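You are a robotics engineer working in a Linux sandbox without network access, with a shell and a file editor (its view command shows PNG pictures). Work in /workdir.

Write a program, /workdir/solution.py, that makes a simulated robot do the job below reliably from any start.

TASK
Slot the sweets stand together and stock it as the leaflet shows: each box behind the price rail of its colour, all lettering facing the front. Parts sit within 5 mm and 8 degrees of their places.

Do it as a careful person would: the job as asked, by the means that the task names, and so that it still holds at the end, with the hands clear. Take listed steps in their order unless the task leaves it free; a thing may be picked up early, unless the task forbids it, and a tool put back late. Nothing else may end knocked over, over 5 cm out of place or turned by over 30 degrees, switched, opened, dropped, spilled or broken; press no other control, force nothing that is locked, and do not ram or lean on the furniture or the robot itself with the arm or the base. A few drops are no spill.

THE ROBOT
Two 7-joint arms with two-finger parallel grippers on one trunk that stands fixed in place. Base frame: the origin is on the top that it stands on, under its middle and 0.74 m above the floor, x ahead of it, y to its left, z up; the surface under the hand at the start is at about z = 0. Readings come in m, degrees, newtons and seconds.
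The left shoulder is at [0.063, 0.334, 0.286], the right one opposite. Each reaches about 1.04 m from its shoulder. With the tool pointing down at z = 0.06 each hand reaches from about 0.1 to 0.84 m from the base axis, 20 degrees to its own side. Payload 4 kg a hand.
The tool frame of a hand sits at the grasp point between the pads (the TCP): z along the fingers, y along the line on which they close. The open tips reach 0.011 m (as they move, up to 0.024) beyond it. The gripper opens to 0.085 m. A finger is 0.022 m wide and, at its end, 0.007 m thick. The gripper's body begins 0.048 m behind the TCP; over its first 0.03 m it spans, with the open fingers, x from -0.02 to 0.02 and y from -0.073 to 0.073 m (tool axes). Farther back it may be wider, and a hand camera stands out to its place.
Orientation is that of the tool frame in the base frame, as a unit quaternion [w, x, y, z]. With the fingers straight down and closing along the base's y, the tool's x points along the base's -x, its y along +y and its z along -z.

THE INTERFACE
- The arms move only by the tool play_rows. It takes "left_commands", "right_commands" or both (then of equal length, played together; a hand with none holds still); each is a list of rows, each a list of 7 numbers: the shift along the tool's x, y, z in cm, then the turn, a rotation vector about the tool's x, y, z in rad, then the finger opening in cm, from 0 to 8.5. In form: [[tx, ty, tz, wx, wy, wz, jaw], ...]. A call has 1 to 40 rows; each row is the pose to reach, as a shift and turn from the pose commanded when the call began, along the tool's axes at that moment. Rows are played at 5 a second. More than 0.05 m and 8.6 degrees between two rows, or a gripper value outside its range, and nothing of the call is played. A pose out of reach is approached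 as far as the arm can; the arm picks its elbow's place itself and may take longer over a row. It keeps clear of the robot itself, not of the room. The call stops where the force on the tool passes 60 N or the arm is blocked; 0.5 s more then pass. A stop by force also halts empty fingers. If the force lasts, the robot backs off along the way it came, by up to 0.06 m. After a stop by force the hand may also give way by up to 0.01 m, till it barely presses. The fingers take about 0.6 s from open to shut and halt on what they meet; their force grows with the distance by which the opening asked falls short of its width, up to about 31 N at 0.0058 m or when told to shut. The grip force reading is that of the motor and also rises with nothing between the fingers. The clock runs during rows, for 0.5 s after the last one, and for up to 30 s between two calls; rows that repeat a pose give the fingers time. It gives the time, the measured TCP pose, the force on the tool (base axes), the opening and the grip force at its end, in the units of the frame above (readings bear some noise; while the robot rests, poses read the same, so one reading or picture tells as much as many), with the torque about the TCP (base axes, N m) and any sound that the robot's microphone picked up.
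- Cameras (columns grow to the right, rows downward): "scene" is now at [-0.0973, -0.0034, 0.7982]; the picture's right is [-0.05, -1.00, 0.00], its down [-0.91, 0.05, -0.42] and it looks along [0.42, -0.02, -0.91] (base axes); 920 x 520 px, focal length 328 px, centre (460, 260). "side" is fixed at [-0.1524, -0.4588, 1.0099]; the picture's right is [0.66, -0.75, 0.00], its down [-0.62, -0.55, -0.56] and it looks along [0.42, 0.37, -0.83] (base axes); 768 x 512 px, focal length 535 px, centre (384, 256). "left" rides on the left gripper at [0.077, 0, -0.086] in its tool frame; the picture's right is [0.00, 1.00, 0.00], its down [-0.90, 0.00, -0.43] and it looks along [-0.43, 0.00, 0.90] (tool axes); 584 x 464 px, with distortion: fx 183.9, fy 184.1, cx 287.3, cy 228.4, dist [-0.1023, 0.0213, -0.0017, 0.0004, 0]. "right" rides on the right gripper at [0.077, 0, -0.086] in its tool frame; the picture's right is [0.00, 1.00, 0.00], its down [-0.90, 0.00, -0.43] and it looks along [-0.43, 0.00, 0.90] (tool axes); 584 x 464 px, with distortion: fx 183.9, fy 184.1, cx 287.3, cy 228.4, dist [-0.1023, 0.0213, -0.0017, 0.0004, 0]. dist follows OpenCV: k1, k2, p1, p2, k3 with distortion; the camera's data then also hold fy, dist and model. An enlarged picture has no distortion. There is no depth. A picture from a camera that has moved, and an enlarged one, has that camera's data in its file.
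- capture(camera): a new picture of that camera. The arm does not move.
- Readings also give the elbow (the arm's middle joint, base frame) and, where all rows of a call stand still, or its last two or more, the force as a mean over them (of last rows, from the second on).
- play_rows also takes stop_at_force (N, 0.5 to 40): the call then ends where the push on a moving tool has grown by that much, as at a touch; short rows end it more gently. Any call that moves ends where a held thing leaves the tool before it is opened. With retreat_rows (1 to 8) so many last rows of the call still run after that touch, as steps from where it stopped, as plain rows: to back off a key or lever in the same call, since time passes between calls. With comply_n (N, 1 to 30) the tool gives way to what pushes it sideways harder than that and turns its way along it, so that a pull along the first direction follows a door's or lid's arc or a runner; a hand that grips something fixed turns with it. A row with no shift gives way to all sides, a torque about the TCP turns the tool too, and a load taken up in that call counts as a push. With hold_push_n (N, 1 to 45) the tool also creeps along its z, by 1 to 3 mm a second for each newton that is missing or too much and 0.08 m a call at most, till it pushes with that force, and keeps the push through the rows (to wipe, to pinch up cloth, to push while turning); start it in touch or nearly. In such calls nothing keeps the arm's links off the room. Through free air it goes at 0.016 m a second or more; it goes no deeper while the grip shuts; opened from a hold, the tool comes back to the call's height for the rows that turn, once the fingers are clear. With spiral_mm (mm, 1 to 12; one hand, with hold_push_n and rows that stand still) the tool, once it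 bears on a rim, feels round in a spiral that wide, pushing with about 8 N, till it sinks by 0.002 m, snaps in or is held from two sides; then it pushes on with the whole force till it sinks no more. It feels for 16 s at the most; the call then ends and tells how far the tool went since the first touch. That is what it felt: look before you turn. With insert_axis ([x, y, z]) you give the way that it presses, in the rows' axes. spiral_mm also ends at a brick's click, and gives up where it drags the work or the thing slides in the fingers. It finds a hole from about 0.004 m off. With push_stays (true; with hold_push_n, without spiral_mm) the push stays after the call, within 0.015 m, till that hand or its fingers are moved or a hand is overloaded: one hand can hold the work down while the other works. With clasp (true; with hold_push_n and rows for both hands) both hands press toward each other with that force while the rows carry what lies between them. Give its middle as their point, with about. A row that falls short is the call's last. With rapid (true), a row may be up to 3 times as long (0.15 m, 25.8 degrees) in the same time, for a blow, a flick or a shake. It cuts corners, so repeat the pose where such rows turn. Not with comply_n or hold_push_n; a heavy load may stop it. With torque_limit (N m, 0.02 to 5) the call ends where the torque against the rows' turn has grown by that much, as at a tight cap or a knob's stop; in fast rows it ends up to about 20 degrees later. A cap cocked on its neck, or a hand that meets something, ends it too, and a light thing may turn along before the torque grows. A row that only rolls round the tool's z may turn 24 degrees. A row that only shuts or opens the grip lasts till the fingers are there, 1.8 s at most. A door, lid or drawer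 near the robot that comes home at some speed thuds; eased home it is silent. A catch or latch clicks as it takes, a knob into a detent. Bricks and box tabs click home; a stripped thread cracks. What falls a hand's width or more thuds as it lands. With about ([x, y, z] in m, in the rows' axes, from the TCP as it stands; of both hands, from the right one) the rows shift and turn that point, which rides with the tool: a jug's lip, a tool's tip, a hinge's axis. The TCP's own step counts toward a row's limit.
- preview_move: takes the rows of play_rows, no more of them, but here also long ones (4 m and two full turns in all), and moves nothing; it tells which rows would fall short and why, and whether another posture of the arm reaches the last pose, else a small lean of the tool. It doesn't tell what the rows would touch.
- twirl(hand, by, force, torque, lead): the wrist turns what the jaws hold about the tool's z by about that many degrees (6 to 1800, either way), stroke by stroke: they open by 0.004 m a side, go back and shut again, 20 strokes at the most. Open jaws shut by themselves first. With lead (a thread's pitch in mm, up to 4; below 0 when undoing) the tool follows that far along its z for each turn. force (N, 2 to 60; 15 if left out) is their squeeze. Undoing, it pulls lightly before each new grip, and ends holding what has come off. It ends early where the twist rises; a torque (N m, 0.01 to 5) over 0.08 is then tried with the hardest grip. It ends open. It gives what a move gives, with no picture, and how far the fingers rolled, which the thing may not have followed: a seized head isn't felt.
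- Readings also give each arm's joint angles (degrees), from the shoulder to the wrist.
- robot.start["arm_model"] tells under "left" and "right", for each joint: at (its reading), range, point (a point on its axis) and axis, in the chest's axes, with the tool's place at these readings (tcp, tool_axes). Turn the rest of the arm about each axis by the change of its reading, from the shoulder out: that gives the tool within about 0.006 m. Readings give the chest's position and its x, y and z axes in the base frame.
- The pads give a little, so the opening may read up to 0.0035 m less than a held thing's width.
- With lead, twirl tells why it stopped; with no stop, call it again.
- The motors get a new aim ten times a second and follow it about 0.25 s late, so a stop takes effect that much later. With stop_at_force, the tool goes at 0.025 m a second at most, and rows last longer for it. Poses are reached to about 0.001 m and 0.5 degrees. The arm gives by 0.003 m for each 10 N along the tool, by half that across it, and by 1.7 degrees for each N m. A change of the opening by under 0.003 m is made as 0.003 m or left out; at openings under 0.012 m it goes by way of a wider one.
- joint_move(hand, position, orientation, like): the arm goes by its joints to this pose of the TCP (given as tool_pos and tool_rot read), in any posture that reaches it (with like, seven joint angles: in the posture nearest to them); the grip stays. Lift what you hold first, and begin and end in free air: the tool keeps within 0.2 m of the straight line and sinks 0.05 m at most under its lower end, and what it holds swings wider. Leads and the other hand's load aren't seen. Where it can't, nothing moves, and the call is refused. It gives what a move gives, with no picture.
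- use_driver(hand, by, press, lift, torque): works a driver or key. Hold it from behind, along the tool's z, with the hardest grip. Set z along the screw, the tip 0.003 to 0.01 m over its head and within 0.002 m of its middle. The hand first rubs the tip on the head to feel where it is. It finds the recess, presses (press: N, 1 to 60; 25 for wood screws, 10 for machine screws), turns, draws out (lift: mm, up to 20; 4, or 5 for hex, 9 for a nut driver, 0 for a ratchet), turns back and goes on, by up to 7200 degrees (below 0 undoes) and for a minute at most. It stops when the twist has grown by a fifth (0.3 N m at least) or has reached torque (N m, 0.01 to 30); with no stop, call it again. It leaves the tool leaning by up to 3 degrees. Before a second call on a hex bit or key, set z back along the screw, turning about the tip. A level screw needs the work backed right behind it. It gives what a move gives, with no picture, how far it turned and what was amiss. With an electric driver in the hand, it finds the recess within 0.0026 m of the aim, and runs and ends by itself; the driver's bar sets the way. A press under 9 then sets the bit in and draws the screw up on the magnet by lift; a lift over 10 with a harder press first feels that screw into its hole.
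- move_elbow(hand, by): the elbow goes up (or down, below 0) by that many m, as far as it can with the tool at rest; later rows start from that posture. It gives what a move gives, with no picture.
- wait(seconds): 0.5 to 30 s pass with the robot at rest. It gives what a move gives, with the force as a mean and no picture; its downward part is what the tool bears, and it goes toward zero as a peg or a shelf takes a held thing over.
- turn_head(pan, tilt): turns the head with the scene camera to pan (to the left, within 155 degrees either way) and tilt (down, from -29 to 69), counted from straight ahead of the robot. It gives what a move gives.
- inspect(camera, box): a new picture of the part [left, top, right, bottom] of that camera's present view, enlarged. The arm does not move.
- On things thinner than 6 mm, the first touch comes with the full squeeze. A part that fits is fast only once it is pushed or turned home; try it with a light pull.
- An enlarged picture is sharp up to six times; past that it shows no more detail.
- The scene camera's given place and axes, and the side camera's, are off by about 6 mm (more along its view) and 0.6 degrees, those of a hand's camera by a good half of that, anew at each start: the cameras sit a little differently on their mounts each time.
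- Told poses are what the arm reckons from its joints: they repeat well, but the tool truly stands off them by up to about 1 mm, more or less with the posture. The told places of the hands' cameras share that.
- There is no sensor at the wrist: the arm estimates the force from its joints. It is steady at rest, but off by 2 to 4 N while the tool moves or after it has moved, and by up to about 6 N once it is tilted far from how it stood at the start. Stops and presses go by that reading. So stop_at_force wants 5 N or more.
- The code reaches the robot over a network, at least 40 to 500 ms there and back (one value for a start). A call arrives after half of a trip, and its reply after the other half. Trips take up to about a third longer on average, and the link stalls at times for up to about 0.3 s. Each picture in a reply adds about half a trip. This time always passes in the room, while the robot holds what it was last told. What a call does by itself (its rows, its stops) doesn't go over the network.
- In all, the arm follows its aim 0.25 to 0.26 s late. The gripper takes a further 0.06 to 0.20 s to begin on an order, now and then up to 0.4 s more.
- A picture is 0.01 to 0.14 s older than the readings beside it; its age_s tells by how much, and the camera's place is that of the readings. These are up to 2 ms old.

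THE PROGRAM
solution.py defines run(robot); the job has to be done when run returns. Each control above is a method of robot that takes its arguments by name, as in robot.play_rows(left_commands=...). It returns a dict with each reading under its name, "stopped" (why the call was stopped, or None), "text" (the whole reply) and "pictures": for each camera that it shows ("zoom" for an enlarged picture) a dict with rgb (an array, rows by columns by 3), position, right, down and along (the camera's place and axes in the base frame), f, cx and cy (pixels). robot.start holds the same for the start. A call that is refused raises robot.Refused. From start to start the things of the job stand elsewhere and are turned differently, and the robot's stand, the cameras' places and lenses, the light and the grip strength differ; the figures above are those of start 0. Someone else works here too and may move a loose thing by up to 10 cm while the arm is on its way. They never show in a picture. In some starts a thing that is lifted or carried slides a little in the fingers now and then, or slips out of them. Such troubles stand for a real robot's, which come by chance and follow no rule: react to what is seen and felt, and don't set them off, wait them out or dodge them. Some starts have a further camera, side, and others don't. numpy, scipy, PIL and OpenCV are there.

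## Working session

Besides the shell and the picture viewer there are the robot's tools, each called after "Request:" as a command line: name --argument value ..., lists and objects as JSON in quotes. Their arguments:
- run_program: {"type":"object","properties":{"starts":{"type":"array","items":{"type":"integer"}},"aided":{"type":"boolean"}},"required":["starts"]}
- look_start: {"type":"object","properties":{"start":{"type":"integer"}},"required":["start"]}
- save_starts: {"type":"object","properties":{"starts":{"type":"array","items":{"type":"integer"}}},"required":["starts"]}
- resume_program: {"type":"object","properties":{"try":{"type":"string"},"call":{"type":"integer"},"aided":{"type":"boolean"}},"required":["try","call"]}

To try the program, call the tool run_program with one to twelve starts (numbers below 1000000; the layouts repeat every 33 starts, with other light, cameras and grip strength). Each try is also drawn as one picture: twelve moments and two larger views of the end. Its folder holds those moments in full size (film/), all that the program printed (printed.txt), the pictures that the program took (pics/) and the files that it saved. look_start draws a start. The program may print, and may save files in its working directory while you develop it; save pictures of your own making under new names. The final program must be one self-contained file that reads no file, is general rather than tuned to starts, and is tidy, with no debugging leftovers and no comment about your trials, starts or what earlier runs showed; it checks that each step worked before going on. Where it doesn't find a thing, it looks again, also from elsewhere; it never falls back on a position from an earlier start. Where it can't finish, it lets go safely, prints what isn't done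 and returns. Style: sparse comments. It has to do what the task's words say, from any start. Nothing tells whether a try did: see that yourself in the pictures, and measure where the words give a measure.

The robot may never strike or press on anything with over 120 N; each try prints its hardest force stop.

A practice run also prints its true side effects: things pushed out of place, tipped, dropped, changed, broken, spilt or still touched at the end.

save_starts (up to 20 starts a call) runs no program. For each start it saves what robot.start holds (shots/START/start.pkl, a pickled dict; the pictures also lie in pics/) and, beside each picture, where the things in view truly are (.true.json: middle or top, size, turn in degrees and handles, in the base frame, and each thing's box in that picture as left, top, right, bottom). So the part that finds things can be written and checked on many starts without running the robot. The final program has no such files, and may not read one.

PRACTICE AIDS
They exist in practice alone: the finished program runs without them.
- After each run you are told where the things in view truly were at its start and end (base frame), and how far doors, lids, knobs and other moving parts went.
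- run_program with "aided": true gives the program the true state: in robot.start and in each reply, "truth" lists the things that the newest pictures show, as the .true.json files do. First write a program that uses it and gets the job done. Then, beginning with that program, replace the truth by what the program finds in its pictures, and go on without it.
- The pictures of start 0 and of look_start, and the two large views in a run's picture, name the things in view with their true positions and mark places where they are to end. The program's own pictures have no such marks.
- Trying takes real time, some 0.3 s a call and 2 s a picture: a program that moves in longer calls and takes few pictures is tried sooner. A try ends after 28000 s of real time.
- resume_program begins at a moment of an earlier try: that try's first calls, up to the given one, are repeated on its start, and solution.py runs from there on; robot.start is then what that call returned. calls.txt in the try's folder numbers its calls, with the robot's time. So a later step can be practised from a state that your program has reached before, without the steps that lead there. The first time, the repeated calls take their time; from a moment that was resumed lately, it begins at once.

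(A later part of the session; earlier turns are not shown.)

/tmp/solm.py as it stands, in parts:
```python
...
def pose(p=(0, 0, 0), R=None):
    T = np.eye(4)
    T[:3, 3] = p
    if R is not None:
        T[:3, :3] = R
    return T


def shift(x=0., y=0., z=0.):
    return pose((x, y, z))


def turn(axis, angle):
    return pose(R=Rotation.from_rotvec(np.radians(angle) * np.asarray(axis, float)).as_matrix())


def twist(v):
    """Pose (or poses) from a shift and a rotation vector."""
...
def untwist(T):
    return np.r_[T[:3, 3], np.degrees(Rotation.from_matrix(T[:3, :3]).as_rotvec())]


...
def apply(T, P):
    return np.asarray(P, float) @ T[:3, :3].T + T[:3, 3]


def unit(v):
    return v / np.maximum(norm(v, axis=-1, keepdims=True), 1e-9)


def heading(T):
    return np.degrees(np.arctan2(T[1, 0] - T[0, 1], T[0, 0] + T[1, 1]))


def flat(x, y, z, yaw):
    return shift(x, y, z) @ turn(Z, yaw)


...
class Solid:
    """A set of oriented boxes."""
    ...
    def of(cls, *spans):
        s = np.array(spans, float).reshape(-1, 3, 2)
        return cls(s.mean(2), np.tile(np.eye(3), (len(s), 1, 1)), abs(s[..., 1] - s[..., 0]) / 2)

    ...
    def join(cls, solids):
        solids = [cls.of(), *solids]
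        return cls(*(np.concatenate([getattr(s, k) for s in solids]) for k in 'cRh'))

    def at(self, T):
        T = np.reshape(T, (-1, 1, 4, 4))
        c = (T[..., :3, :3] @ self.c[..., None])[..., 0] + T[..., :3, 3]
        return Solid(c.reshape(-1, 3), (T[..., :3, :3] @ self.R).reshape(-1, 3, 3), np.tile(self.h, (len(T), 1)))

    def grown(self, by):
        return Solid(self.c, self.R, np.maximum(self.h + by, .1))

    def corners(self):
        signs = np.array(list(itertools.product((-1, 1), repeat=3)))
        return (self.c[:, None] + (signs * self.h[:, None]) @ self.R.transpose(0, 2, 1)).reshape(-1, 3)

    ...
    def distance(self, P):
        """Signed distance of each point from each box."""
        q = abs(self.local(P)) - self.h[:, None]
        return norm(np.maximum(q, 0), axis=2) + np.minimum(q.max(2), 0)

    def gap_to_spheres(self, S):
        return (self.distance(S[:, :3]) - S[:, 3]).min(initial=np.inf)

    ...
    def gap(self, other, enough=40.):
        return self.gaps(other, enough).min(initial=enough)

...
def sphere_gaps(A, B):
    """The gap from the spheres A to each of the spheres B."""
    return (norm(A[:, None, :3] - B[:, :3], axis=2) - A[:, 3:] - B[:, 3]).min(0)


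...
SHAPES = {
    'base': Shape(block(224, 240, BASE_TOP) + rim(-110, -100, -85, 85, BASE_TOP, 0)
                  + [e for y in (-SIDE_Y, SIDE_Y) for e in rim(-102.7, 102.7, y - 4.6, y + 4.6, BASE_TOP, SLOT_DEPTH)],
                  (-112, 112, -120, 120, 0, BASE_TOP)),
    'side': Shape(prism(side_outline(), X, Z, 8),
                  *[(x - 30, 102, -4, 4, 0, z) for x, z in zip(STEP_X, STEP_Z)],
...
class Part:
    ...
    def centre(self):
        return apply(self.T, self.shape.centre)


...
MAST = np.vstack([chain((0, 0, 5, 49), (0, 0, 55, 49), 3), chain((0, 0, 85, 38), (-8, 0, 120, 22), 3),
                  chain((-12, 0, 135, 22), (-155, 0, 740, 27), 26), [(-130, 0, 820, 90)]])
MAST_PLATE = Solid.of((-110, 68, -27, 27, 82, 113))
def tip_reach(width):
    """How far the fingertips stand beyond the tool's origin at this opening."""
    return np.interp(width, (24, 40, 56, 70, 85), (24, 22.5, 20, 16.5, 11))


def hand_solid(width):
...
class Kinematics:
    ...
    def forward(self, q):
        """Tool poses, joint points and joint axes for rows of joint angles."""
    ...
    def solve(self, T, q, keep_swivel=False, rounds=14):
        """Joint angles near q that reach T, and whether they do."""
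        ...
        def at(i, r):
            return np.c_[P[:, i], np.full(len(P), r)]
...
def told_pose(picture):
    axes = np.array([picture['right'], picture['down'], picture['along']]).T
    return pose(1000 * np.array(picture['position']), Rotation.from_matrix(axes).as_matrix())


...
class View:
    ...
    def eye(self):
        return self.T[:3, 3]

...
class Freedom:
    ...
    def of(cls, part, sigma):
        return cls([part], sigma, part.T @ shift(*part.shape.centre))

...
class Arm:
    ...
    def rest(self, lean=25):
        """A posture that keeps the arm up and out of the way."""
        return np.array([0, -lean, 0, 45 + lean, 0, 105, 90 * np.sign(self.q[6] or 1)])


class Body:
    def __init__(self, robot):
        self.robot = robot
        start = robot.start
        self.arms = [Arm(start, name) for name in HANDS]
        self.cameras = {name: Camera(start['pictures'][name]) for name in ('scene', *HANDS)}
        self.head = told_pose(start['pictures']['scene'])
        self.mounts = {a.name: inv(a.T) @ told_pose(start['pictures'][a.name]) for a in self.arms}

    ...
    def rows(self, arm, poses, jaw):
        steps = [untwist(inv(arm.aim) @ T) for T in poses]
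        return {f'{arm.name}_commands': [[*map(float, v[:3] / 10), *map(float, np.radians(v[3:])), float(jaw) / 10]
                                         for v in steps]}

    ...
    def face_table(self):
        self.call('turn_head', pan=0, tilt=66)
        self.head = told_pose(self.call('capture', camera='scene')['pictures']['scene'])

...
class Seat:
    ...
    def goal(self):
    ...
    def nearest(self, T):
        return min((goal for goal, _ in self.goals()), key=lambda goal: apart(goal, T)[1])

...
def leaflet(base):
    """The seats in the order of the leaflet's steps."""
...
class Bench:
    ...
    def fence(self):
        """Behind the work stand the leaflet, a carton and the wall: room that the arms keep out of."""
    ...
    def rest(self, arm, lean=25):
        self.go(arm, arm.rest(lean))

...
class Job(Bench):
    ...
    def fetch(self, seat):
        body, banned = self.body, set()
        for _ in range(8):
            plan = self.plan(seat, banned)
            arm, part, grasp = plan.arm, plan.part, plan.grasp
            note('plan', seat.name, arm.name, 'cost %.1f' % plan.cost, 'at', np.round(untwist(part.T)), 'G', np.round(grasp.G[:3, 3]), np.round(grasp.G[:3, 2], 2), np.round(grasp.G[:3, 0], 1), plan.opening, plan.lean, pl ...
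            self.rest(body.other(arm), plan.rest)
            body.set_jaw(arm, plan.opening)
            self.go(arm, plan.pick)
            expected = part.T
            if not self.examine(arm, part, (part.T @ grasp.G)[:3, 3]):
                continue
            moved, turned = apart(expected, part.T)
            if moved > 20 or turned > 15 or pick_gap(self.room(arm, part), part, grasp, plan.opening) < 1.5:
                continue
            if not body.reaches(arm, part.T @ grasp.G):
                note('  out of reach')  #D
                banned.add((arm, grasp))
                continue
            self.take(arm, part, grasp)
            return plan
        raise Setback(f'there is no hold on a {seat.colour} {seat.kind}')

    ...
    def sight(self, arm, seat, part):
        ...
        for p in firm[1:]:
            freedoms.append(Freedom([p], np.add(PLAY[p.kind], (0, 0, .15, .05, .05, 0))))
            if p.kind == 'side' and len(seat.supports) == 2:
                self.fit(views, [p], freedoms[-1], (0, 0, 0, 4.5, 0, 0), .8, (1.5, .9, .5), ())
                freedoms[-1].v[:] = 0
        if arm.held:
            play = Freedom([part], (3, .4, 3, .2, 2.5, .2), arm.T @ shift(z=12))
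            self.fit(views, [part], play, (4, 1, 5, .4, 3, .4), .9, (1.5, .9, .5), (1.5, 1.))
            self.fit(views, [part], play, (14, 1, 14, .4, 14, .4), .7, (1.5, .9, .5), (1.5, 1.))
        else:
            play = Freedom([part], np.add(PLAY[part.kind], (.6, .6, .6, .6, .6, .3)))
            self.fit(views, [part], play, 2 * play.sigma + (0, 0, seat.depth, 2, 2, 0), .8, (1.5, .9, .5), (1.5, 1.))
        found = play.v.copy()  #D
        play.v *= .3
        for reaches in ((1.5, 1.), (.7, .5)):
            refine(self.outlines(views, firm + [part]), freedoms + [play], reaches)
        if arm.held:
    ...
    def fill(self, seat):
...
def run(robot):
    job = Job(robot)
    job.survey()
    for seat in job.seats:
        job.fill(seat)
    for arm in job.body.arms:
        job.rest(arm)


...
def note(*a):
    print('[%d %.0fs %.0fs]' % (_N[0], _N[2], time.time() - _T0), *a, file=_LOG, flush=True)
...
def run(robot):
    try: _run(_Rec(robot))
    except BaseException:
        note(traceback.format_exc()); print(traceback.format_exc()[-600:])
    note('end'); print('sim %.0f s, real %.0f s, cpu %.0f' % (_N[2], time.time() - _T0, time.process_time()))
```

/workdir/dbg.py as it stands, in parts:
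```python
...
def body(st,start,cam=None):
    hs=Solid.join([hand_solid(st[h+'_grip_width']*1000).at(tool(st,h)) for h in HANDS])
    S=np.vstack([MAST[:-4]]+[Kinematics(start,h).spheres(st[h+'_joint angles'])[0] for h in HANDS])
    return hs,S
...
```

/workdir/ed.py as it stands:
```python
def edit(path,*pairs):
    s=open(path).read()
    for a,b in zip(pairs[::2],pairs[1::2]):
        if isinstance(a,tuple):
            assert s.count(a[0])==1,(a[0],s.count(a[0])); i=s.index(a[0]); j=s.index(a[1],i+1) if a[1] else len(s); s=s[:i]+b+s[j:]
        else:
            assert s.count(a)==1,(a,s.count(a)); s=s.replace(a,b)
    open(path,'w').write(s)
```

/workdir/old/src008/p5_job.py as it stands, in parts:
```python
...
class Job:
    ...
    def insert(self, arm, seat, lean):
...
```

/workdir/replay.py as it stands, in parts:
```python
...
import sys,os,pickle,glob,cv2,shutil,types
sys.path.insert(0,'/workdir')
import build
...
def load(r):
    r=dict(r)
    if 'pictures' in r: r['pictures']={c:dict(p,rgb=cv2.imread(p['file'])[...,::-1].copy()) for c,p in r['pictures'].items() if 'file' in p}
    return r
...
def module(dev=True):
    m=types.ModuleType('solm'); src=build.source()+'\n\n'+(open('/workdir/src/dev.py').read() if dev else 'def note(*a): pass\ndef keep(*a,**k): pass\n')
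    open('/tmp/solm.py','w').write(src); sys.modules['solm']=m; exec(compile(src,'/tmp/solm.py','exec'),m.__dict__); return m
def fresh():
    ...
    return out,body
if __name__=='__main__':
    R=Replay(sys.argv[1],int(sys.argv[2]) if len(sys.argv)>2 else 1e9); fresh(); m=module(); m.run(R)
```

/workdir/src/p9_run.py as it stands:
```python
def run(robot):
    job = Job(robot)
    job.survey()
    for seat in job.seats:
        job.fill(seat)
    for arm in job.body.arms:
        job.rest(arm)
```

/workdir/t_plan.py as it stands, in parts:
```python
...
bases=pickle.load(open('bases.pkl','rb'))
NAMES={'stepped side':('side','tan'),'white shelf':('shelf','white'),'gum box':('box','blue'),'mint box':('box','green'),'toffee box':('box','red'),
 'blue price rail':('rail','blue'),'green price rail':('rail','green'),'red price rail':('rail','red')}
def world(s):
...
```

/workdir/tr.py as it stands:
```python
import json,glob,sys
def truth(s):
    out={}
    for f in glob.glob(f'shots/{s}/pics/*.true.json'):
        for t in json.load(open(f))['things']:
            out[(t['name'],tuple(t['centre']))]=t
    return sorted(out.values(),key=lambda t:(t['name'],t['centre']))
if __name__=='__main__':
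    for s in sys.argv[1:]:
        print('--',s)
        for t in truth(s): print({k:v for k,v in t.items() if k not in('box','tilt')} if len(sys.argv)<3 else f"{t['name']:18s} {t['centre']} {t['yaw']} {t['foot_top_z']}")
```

```bash
cd /workdir && cat > fake.py <<'E'
"""Offline stand-in for the robot (no dynamics): python3 fake.py start [event ...]
events: drop:N[:lie] slide:N move:N base:N  (N = number of the pick), upto:K (seats), from:K (first K seats already filled), seed:S"""
import sys,os,pickle,shutil,itertools,time
import numpy as np,cv2
sys.path.insert(0,'/workdir')
import replay
from tr import truth
from numpy.linalg import inv,norm
from scipy.spatial.transform import Rotation
COL={'yellow':(200,160,40),'red':(150,35,30),'green':(30,115,55),'blue':(40,70,160),'tan':(165,125,85),'white':(190,188,180),
     'dark':(30,25,15),'wood':(95,62,35),'black':(35,35,35),'table':(100,102,106),'pocket':(150,148,142),'ink':(215,210,200)}
NAMES={'stepped side':('side','tan'),'white shelf':('shelf','white'),'gum box':('box','blue'),'mint box':('box','green'),'toffee box':('box','red'),
 'blue price rail':('rail','blue'),'green price rail':('rail','green'),'red price rail':('rail','red')}
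def looks(m,kind,c):
    if kind=='base':
        return [((-112,112,-120,120,0,10),c),((-102.7,102.7,-103,103,10,10.1),'dark'),((-110,-100,-85,85,22,22.05),'red')]+[((*s,10,22),c) for s in
          [(-112,112,-93.4,93.4),(-112,112,102.6,120),(-112,112,-120,-102.6),(-112,-102.7,-103,103),(102.7,112,-103,103)]]
    if kind=='shelf':
        out=[((-28,28,a,b,0,4),c) for a,b in((-93.25,93.25),(102.75,110),(-110,-102.75))]
        xs=(-28,-24,-19,-11.15,-8.7,8.7,21.15,28)
        for x0,x1 in zip(xs,xs[1:]):
            x=(x0+x1)/2; cuts=[]
            if -24<x<-19: cuts=[(-85.7,85.7,4.1,'dark')]
            if -11.15<x<21.15: cuts=[(y-21.15,y+21.15,6,'pocket') for y in(-62,0,62)]
            if abs(x)<8.7: cuts=[(-102.75,-93.25,0,None)]+cuts+[(93.25,102.75,0,None)]
            y=-110
            for a,b,h,k in cuts:
                out.append(((x0,x1,y,a,0,12),c)); y=b
                if k: out.append(((x0,x1,a,b,1,h),k))
            out.append(((x0,x1,y,110,0,12),c))
        return out
    S=m.SHAPES[kind].solid; out=[(tuple(np.c_[cc-h,cc+h].ravel()),c) for cc,h in zip(S.c,S.h)]
    if kind=='header': out.append(((-2.55,-2.5,-85,85,17,57),'red'))
    if kind=='rail': out+=[((-2.05,-2,y,y+5,12,22),'ink') for y in range(-45,45,9)]
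    if kind=='box':
        out=[((-14.7,14.7,-19.7,19.7,.3,55.7),c)]
        for s in(-1,1):
            x=sorted((s*14.7,s*14.75))
            out+=[((*x,*r),'ink') for r in((-7,7,11,15),(-7,7,23,27),(-9,-5,13,25),(5,9,13,25),(-15,15,33,36),(-13,13,44,47))]
    return out
FACES=[(0,1,3,2),(4,6,7,5),(0,4,5,1),(2,3,7,6),(0,2,6,4),(1,5,7,3)]
LIGHT=np.array([-.35,.2,.9])
def render(m,items,spheres,T,f,cx,cy,W,H,rng):
    k=2; f*=k; cx=(cx+.5)*k-.5; cy=(cy+.5)*k-.5; img=np.zeros((H*k,W*k,3),np.uint8)+110; zb=np.zeros((H*k,W*k),np.float32); Ti=inv(T)
    for solid,cols in items:
        C=m.apply(Ti,solid.corners()).reshape(-1,8,3)
        for b,c,R,col in zip(C,solid.c,solid.R,cols):
            if b[:,2].max()<8: continue
            for fi,fc in enumerate(FACES):
                nw=R[:,fi//2]*(1 if fi%2 else -1); n=Ti[:3,:3]@nw; P=b[list(fc)]; d=n@P[0]
                if d>-1e-3: continue
                if P[:,2].min()<8:
                    Q=[]
                    for p,q in zip(P,np.roll(P,-1,0)):
                        if p[2]>=8: Q.append(p)
                        if (p[2]>=8)!=(q[2]>=8): Q.append(p+(q-p)*(8-p[2])/(q[2]-p[2]))
                    if len(Q)<3: continue
                    P=np.array(Q)
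                uv=P[:,:2]/P[:,2:]*f+(cx,cy)
                x0,y0=np.maximum(np.ceil(uv.min(0)),0).astype(int); x1,y1=np.minimum(np.floor(uv.max(0))+1,(W*k,H*k)).astype(int)
                if x1<=x0 or y1<=y0: continue
                u=np.arange(x0,x1,dtype=np.float32)[None]; v=np.arange(y0,y1,dtype=np.float32)[:,None]
                w=np.float32(n[0]/f/d)*(u-np.float32(cx))+(np.float32(n[1]/f/d)*(v-np.float32(cy))+np.float32(n[2]/d))
                ok=w>zb[y0:y1,x0:x1]; e=np.roll(uv,-1,0)-uv; sg=np.sign((uv[:,0]*e[:,1]-uv[:,1]*e[:,0]).sum())
                for p,q in zip(np.float32(uv),np.float32(e*sg)): ok&=q[0]*(v-p[1])>=q[1]*(u-p[0])
                zb[y0:y1,x0:x1][ok]=w[ok]; img[y0:y1,x0:x1][ok]=np.array(COL[col])*(.62+.38*max(nw@LIGHT,-.3))
    for s,col in spheres:
        c=m.apply(Ti,s[:3]); r=s[3]*.85
        if c[2]<r+10 or norm(c[:2])>1.6*c[2]: continue
        x,y=c[:2]/c[2]*f+(cx,cy); r=r*f/c[2]; x0,y0=max(0,int(x-r)),max(0,int(y-r)); x1,y1=min(W*k,int(x+r)),min(H*k,int(y+r))
        if x1<=x0 or y1<=y0: continue
        v,u=np.ogrid[y0:y1,x0:x1]; ok=((u-x)**2+(v-y)**2<r*r)&(1/c[2]>zb[y0:y1,x0:x1]); zb[y0:y1,x0:x1][ok]=1/c[2]; img[y0:y1,x0:x1][ok]=col
    img=cv2.GaussianBlur(cv2.resize(img,(W,H),interpolation=cv2.INTER_AREA),(0,0),.7)
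    return np.uint8(np.clip(img+1.5*rng.standard_normal(img.shape,dtype=np.float32),0,255))
LIES={'up':(0,0,0),'front':(0,90,0),'back':(0,-90,0),'left':(90,0,0),'right':(-90,0,0),'down':(180,0,0)}
KLIES={'box':list(LIES),'rail':['front','back'],'header':['front','back'],'side':['left','right'],'shelf':['up','down','down','front']}
class Fake:
    class Refused(Exception): pass
    def __init__(s,m,start,events):
        s.m=m; s.ev=[e.split(':') for e in events]; opt={e[0]:int(e[1]) for e in s.ev}; s.opt=opt
        s.rng=np.random.default_rng(start+1000*opt.get('seed',0)); s.t=0; s.picks=0; s.pending=[]; s.said=set(); s.calls=0
        s.st=st=pickle.load(open(f'/workdir/shots/{start}/start.pkl','rb'))
        b=pickle.load(open('/workdir/bases.pkl','rb'))[start]
        s.base=m.Part('base','yellow',m.flat(*b[:2,3],0,0)); s.parts=[]
        os.chdir('/workdir'); tt=truth(start)
        for t in tt:
            k,c=NAMES[t['name']]; T=m.flat(*(1000*np.array(t['centre'])),t['yaw']+(0 if k=='side' else 90))
            if k=='shelf' and t['tilt']>2: T=T@m.turn(m.Y,t['tilt'])
            s.parts.append(m.Part(k,c,T@m.shift(*-m.SHAPES[k].centre)))
        g=[p for p in s.parts if (p.kind,p.colour)==('rail','green')][0]
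        s.rack=m.flat(*m.apply(g.T,(44,0,0))[:2],0,m.heading(g.T)); s.parts.append(m.Part('header','yellow',s.rack@m.shift(z=6)))
        x,y=s.base.T[:2,3]
        s.fixed=m.Solid.of((x+140,x+290,y-480,y-265,0,130))
        for kind,c,n in m.KIT:
            while sum((p.kind,p.colour)==(kind,c) for p in s.parts)<n:
                p=m.Part(kind,c,np.eye(4)); s.parts.append(p); s.scatter(p,(x-180,y),'up',12)
        s.seats=m.leaflet(s.base)
        for seat in s.seats: seat.part=m.Part(seat.kind,seat.colour,seat.goal())
        for seat in s.seats[:opt.get('from',0)]: [p for p in s.parts if (p.kind,p.colour)==(seat.kind,seat.colour) and not p.seat][0].seat=seat
        for p in s.parts:
            if p.seat: p.T=p.seat.part.T
        s.arms={n:m.Arm(st,n) for n in m.HANDS}
        s.mount={n:inv(a.T)@m.told_pose(st['pictures'][n]) for n,a in s.arms.items()}
        for a in s.arms.values(): a.T=a.aim=a.kin.forward(a.q)[0][0]; a.err=m.twist(s.rng.normal(size=6)*(.4,.4,.3,0,0,0))
        s.off={n:m.twist(s.rng.normal(size=6)*np.array((2,2,4,.2,.2,.2))*(1.5 if n=='scene' else 1)) for n in('scene',*m.HANDS)}
        s.head=m.pose((-98.4,0,797.2),Rotation.from_matrix(np.array([[0,-1,0],[-.9144,0,-.4048],[.4048,0,-.9144]]).T).as_matrix())
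        s.start=dict(st,**s.reply()); s.start['pictures']={n:dict(st['pictures'][n],**s.axes(s.told(n))) for n in s.off}
        for p in s.start['pictures'].values(): p['rgb']=np.zeros_like(p['rgb'])+110
    def say(s,*a):
        k=' '.join(str(x) for x in a if not isinstance(x,float))
        if k not in s.said: s.said.add(k); s.m.note('SIM',*a); print('  SIM',s.calls,*[round(x,1) if isinstance(x,float) else x for x in a],flush=True)
    def others(s,*wo):
        m=s.m; return m.Solid.join([p.solid() for p in [s.base]+s.parts if p not in wo]+[s.fixed,m.MAST_PLATE,m.Solid.of((-155,101,-126,126,0,5.5)).at(s.rack)])
    def scatter(s,p,xy,lie,clear=1):
        m=s.m; O=m.Solid.join([s.others(p),m.Solid.of((-60,60,-60,60,0,99),(0,120,270,390,0,99),(0,120,-390,-270,0,99))])
        for i in range(3000):
            T=m.flat(*(xy+s.rng.normal(size=2)*(15+i/6)),0,s.rng.uniform(0,360))@m.twist((0,0,0,*LIES[lie]))@m.shift(*-p.shape.centre)
            p.T=m.shift(z=-p.shape.solid.at(T).corners()[:,2].min())@T
            if p.solid().gap(O)>clear and 60<p.centre()[0]<s.base.T[0,3]+60: return
    def axes(s,T): return dict(position=T[:3,3]/1000,right=T[:3,0],down=T[:3,1],along=T[:3,2])
    def told(s,n): return s.head if n=='scene' else s.arms[n].T@s.mount[n]
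    def reply(s,stopped=None,dt=0):
        s.t+=dt; s.calls+=1; r={'stopped':stopped,'text':'','t':s.t,'pictures':{}}
        for n,a in s.arms.items():
            x,y,z,w=Rotation.from_matrix(a.T[:3,:3]).as_quat()
            r.update({f'{n}_tool_pos':a.T[:3,3]/1000,f'{n}_tool_rot':[w,x,y,z],f'{n}_joint angles':a.q.copy(),f'{n}_grip_width':a.width/1000,f'{n}_ft_force':[0,0,0]})
        return r
    def true(s,a): return a.err@a.T
    def put(s,a,q):
        m=s.m; a.q=q; a.T=a.kin.forward(q)[0][0]; T=s.true(a); mate=[b for b in s.arms.values() if b is not a][0]
        if a.held:
            a.held.T=T@a.grip; a.way+=norm(T[:3,3]-a.last); a.last=T[:3,3]
            for e in list(s.pending):
                if e[0] in('drop','slide') and a.way>e[-1]:
                    s.pending.remove(e); p=a.held
                    if e[0]=='slide':
                        d=T[:3,:3].T@-m.Z*(1,0,1); a.grip=m.pose(d*(6 if p.kind in('rail','shelf') else 14))@a.grip; s.say('slide',p,s.picks)
                    else:
                        a.held=None; a.width=a.jaw; lie=e[2] if len(e)>3 else s.rng.choice(KLIES[p.kind]); s.scatter(p,p.centre()[:2],lie); s.say('DROP',p,lie,p.centre().round())
        hand=m.hand_solid(a.width).at(T); S=a.kin.spheres(q)[0]
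        near=[p for p in [s.base]+s.parts if norm(p.centre()-T[:3,3])<400 and p is not a.held]
        for p in near:
            g=min(hand.gap(p.solid(),2.),p.solid().gap_to_spheres(S[10:])+4)
            if g<-.8: s.say('HIT hand',a.name,p,s.picks,float(g))
            if a.held and a.held.solid().gap(p.solid(),2.)<(-16.5 if p.seat or p is s.base else -1): s.say('HIT held',a.held,p,s.picks)
        g=min(hand.gap(m.Solid.join([s.fixed,m.MAST_PLATE,m.hand_solid(mate.width).at(s.true(mate))])),hand.corners()[:,2].min()+1,hand.gap_to_spheres(np.vstack([m.MAST,mate.kin.spheres(mate.q)[0]]))+3,m.sphere_gaps(S[10:],np.vstack([m.MAST,mate.kin.spheres(mate.q)[0]])).min()+5)
        if g<0: s.say('HIT room',a.name,s.picks,float(g))
    def jaw(s,a,w):
        m=s.m; T=s.true(a); mate=[b for b in s.arms.values() if b is not a][0]; before=a.jaw; a.jaw=w
        if a.held and w>a.width+.5:
            p,a.held=a.held,None; a.width=w
            if mate.held is p: mate.grip=inv(s.true(mate))@p.T; return
            for seat in s.seats:
                if (seat.kind,seat.colour)==(p.kind,p.colour):
                    e=m.untwist(inv(seat.nearest(p.T))@p.T)
                    if norm(e[:3])<25:
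                        if abs(e[:2]).max()<2 and -4<e[2]<seat.depth-1 and abs(e[[3,5]]).max()<2.5 and abs(e[4])<6: p.T=seat.nearest(p.T); p.seat=seat; return
                        s.say('MISPLACED',seat.name,e.round(1))
            R=p.T[:3,:3]; i=abs(R[2]).argmax(); low=p.solid().corners()[:,2].min()
            if abs(R[2,i])>.97 and -4<low<16:
                up=R[:,i]*np.sign(R[2,i]); c=p.centre(); p.T=m.pose(c)@m.twist((0,0,0,*np.degrees(np.cross(up,m.Z))))@m.pose(-c)@p.T
                if low<5: p.T=m.shift(z=-p.solid().corners()[:,2].min())@p.T
            else: s.scatter(p,p.centre()[:2],s.rng.choice(KLIES[p.kind])); s.say('FELL',p,s.picks,float(low))
        elif not a.held:
            if w<a.width:
                tip=m.tip_reach(w); G=np.stack(np.meshgrid(np.linspace(-10,10,5),np.arange(-a.width/2,a.width/2,.1),tip-np.r_[3.5,5,7,10,15,22,30]),-1).reshape(-1,3)
                for p in s.parts:
                    if norm(p.centre()-T[:3,3])>200: continue
                    I=G[p.solid().distance(m.apply(T,G)).min(0)<=0]
                    if len(I)>3 and np.ptp(I[:,1])>w:
                        if mate.held is not p:
                            R=p.T[:3,:3]; i=abs(T[:3,1]@R).argmax(); ax=R[:,i]*np.sign(T[:3,1]@R[:,i]); c=m.apply(T,I.mean(0))
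                            p.T=m.pose(c)@m.twist((0,0,0,*np.degrees(np.cross(ax,T[:3,1]))))@m.pose(-c)@p.T
                            I=G[p.solid().distance(m.apply(T,G)).min(0)<=0]
                            p.T=m.pose(-T[:3,1]*(I[:,1].max()+I[:,1].min())/2)@p.T
                        a.width=np.ptp(I[:,1]); a.held=p; p.seat=None; a.grip=inv(T)@p.T; a.way=0; a.last=T[:3,3]; s.picks+=1
                        s.pending=[e+[s.rng.uniform(30,330)] for e in s.ev if int(e[1])==s.picks and e[0] in('drop','slide')]
                        return
            a.width=w
    def meddle(s,a):
        m=s.m
        for e in list(s.ev):
            if e[0]=='move' and int(e[1])==s.picks+1 and a.T[2,3]<190 and not a.held and a.jaw<80:
                p=min(s.parts,key=lambda p:norm(p.centre()-a.T[:3,3]+(0,0,80)))
                if not p.seat: s.ev.remove(e); s.scatter(p,p.centre()[:2]+m.unit(s.rng.normal(size=2))*70,'up',8); s.say('MOVED',p,p.centre().round())
            if e[0]=='base' and int(e[1])==s.picks and a.held:
                s.ev.remove(e); D=s.base.T@m.flat(*s.rng.uniform(0,1,2)*(30,-20)+(10,0),0,s.rng.uniform(-10,10))@inv(s.base.T)
                for p in [s.base]+[p for p in s.parts if p.seat]+[x.part for x in s.seats]: p.T=D@p.T
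                s.say('BASE MOVED',m.untwist(s.base.T).round())
    def targets(s,k):
        for n,a in s.arms.items():
            if k.get(n+'_commands'): return a,[(a.aim@s.m.twist(np.r_[np.array(r[:3])*10,np.degrees(r[3:6])]),r[6]*10) for r in k[n+'_commands']]
    def play_rows(s,**k):
        a,rows=s.targets(k); last=a.aim
        assert len(rows)<=40
        for T,w in rows:
            v=s.m.untwist(inv(last)@T); last=T
            if norm(v[:3])>50 or norm(v[3:])>(24 if norm(v[:5])<.01 else 8.6) or not 0<=w<=85: raise s.Refused('row too long %s'%v)
        for T,w in rows:
            q,ok=a.kin.solve(T,a.q)
            if not ok[0] or (q[0]<a.kin.limit[:,0]).any() or (q[0]>a.kin.limit[:,1]).any(): s.say('out of reach',s.picks); a.aim=a.T; return s.reply('short',1)
            a.aim=T; s.put(a,q[0]); s.jaw(a,w); s.meddle(a)
        return s.reply(None,.5+.2*len(rows))
    def preview_move(s,**k):
        a,rows=s.targets(k); q=a.q
        for T,w in rows:
            q,ok=a.kin.solve(T,q)
            if not ok[0]: return {f'{a.name} hand would fall short':True}
        return {}
    def joint_move(s,hand,position,orientation,like):
        a=s.arms[hand]; goal=np.array(like); d=abs(goal-a.q).max()
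        for q in np.linspace(a.q,goal,int(d/4)+2)[1:]: s.put(a,q); s.meddle(a)
        a.aim=a.T; return s.reply(None,1+d/25)
    def wait(s,seconds): return s.reply(None,seconds)
    def turn_head(s,pan,tilt): return s.reply(None,1)
    def capture(s,camera):
        r=s.reply(); r['pictures']={camera:dict(s.start['pictures'][camera],**s.axes(s.told(camera)))}; return r
    def inspect(s,camera,box):
        m=s.m; L=s.st['pictures'][camera]; H,W=L['rgb'].shape[:2]; l,t,r,b=box
        assert 0<=l<r<=W and 0<=t<b<=H,box
        P=np.array([(l,t),(r,t),(l,b),(r,b)],float); K=np.array([[L['f'],0,L['cx']],[0,L['f'],L['cy']],[0,0,1]])
        xy=cv2.undistortPoints(P[:,None],K,np.array(L.get('dist',np.zeros(5)),float))[:,0]
        lo,hi=xy.min(0),xy.max(0); f=min(W/(hi-lo)[0],H/(hi-lo)[1]); cx,cy=np.array((W,H))/2-f*(lo+hi)/2
        items=[]
        def add(spec,T): items.append((m.Solid.of(*[x[0] for x in spec]).at(T),[x[1] for x in spec]))
        add([((-300,1500,-1500,1500,-20,0),'table')],np.eye(4)); items.append((s.fixed,['white'])); items.append((m.MAST_PLATE.grown(-3),['black']))
        add([((a+4,a+40,-126,126,0,16),'wood') for a in(-176,-132,-88,-44,0,44)]+[((-155,101,-126,126,0,5.5),'dark')],s.rack)
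        for p in [s.base]+s.parts: add(looks(m,p.kind,p.colour),p.T)
        spheres=[(x,60) for x in m.MAST[:-4]]
        for a in s.arms.values():
            h=m.hand_solid(a.width).grown(-.5).at(s.true(a)); h=m.Solid(*(np.delete(x,[4,5,6] if a.name==camera else [],0) for x in(h.c,h.R,h.h))); items.append((h,['black']*len(h.c))); spheres+=[(x,170) for x in a.kin.spheres(a.q)[0]]
        T=s.told(camera); true=(T if camera=='scene' else s.arms[camera].err@T)@s.off[camera]
        out=s.reply(None,.3); out['pictures']={'zoom':dict(s.axes(T),f=f,cx=cx,cy=cy,rgb=render(m,items,spheres,true,f,cx,cy,W,H,s.rng))}
        return out
if __name__=='__main__':
    start=int(sys.argv[1]); d='/workdir/out/'+'_'.join(sys.argv[1:]).replace(':','')
    shutil.rmtree(d,ignore_errors=True); os.makedirs(d); os.chdir(d); m=replay.module(); R=Fake(m,start,sys.argv[2:]); os.chdir(d)
    k0,k1=R.opt.get('from',0),R.opt.get('upto',18)
    if k0 or k1<18:
        take,survey=m.Job.take_stock,m.Job.survey
        def quick(job):
            job.base=m.Part('base','yellow',R.base.T.copy()); job.seats=m.leaflet(job.base); job.rack=R.rack; job.body.face_table()
            for n,c in job.body.cameras.items(): c.offset=R.off[n]
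            for p in R.parts:
                q=m.Part(p.kind,p.colour,p.T.copy()); job.parts.append(q)
                if p.seat: q.seat=job.seats[R.seats.index(p.seat)]; q.seat.part=q
            job.fence(); job.seats=job.seats[:k1]
            for a in job.body.arms: job.rest(a)
        m.Job.survey=quick
    m.run(R)
    print('RESULT',sys.argv[1:],'seated %d of %d'%(sum(p.seat is not None for p in R.parts),k1),'picks',R.picks,'calls',R.calls)
E
python3 - <<'E'
from ed import edit
edit('/workdir/src/p9_run.py',"        job.fill(seat)","        if not seat.part:\n            job.fill(seat)")
edit('/workdir/src/p6_job.py',"(14, 1, 14, .4, 14, .4)","(14, 1, 24, .4, 14, .4)")
edit('/workdir/replay.py',"open('/tmp/solm.py','w').write(src); sys.modules['solm']=m; exec(compile(src,'/tmp/solm.py','exec'),m.__dict__)","fn='/tmp/solm%d.py'%os.getpid(); open(fn,'w').write(src); sys.modules['solm']=m; exec(compile(src,fn,'exec'),m.__dict__)")
E
export OMP_NUM_THREADS=1 OPENBLAS_NUM_THREADS=1; (timeout 560 python3 fake.py 2 slide:1 base:4 > a.txt 2>&1 &  timeout 560 python3 fake.py 1 from:9 move:2 > b.txt 2>&1; wait); tail -15 a.txt b.txt
```

```text
tail: option used in invalid context -- 1
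```

```bash
cd /workdir && tail -n 15 a.txt b.txt; ls; wc -l src/*.py fake.py
```

```text
==> a.txt <==
  SIM 36 slide tan side 1
  SIM 93 BASE MOVED [ 437. -165.    0.    0.    0.    7.]
sim 510 s, real 50 s, cpu 51
RESULT ['2', 'slide:1', 'base:4'] seated 18 of 18 picks 18 calls 357

==> b.txt <==
  SIM 23 MOVED red box [ 223. -187.   28.]
sim 237 s, real 15 s, cpu 15
RESULT ['1', 'from:9', 'move:2'] seated 18 of 18 picks 9 calls 162
a.txt
b.txt
base_lib.py
bases.pkl
build.py
dbg.py
ed.py
fake.py
lastrun.sh
lay.py
lg.sh
m.png
m0.png
m1.png
m18.png
m9.png
m_base.py
m_hand.py
m_room.py
m_shelf.py
m_side.py
m_side2.py
m_side3.py
meas.py
mont.py
old
out
pics
replay.py
runs
shots
sol.py
solution.py
src
start0
t_cart.py
t_cart2.py
t_det.py
t_grab.py
t_ik.py
t_leaf.py
t_lean.py
t_mast.py
t_over.py
t_plan.py
t_px.py
t_red.py
t_stock.py
t_top.py
t_track.py
t_why.py
t_x.py
tr.py
tr_start12.pkl
tr_start16.pkl
xb.pkl
    41 src/dev.py
   364 src/p1_geom.py
   352 src/p2_vision.py
   141 src/p3_robot.py
   230 src/p4_plan.py
   403 src/p5_job.py
   343 src/p6_job.py
     8 src/p9_run.py
   251 fake.py
  2133 total
```

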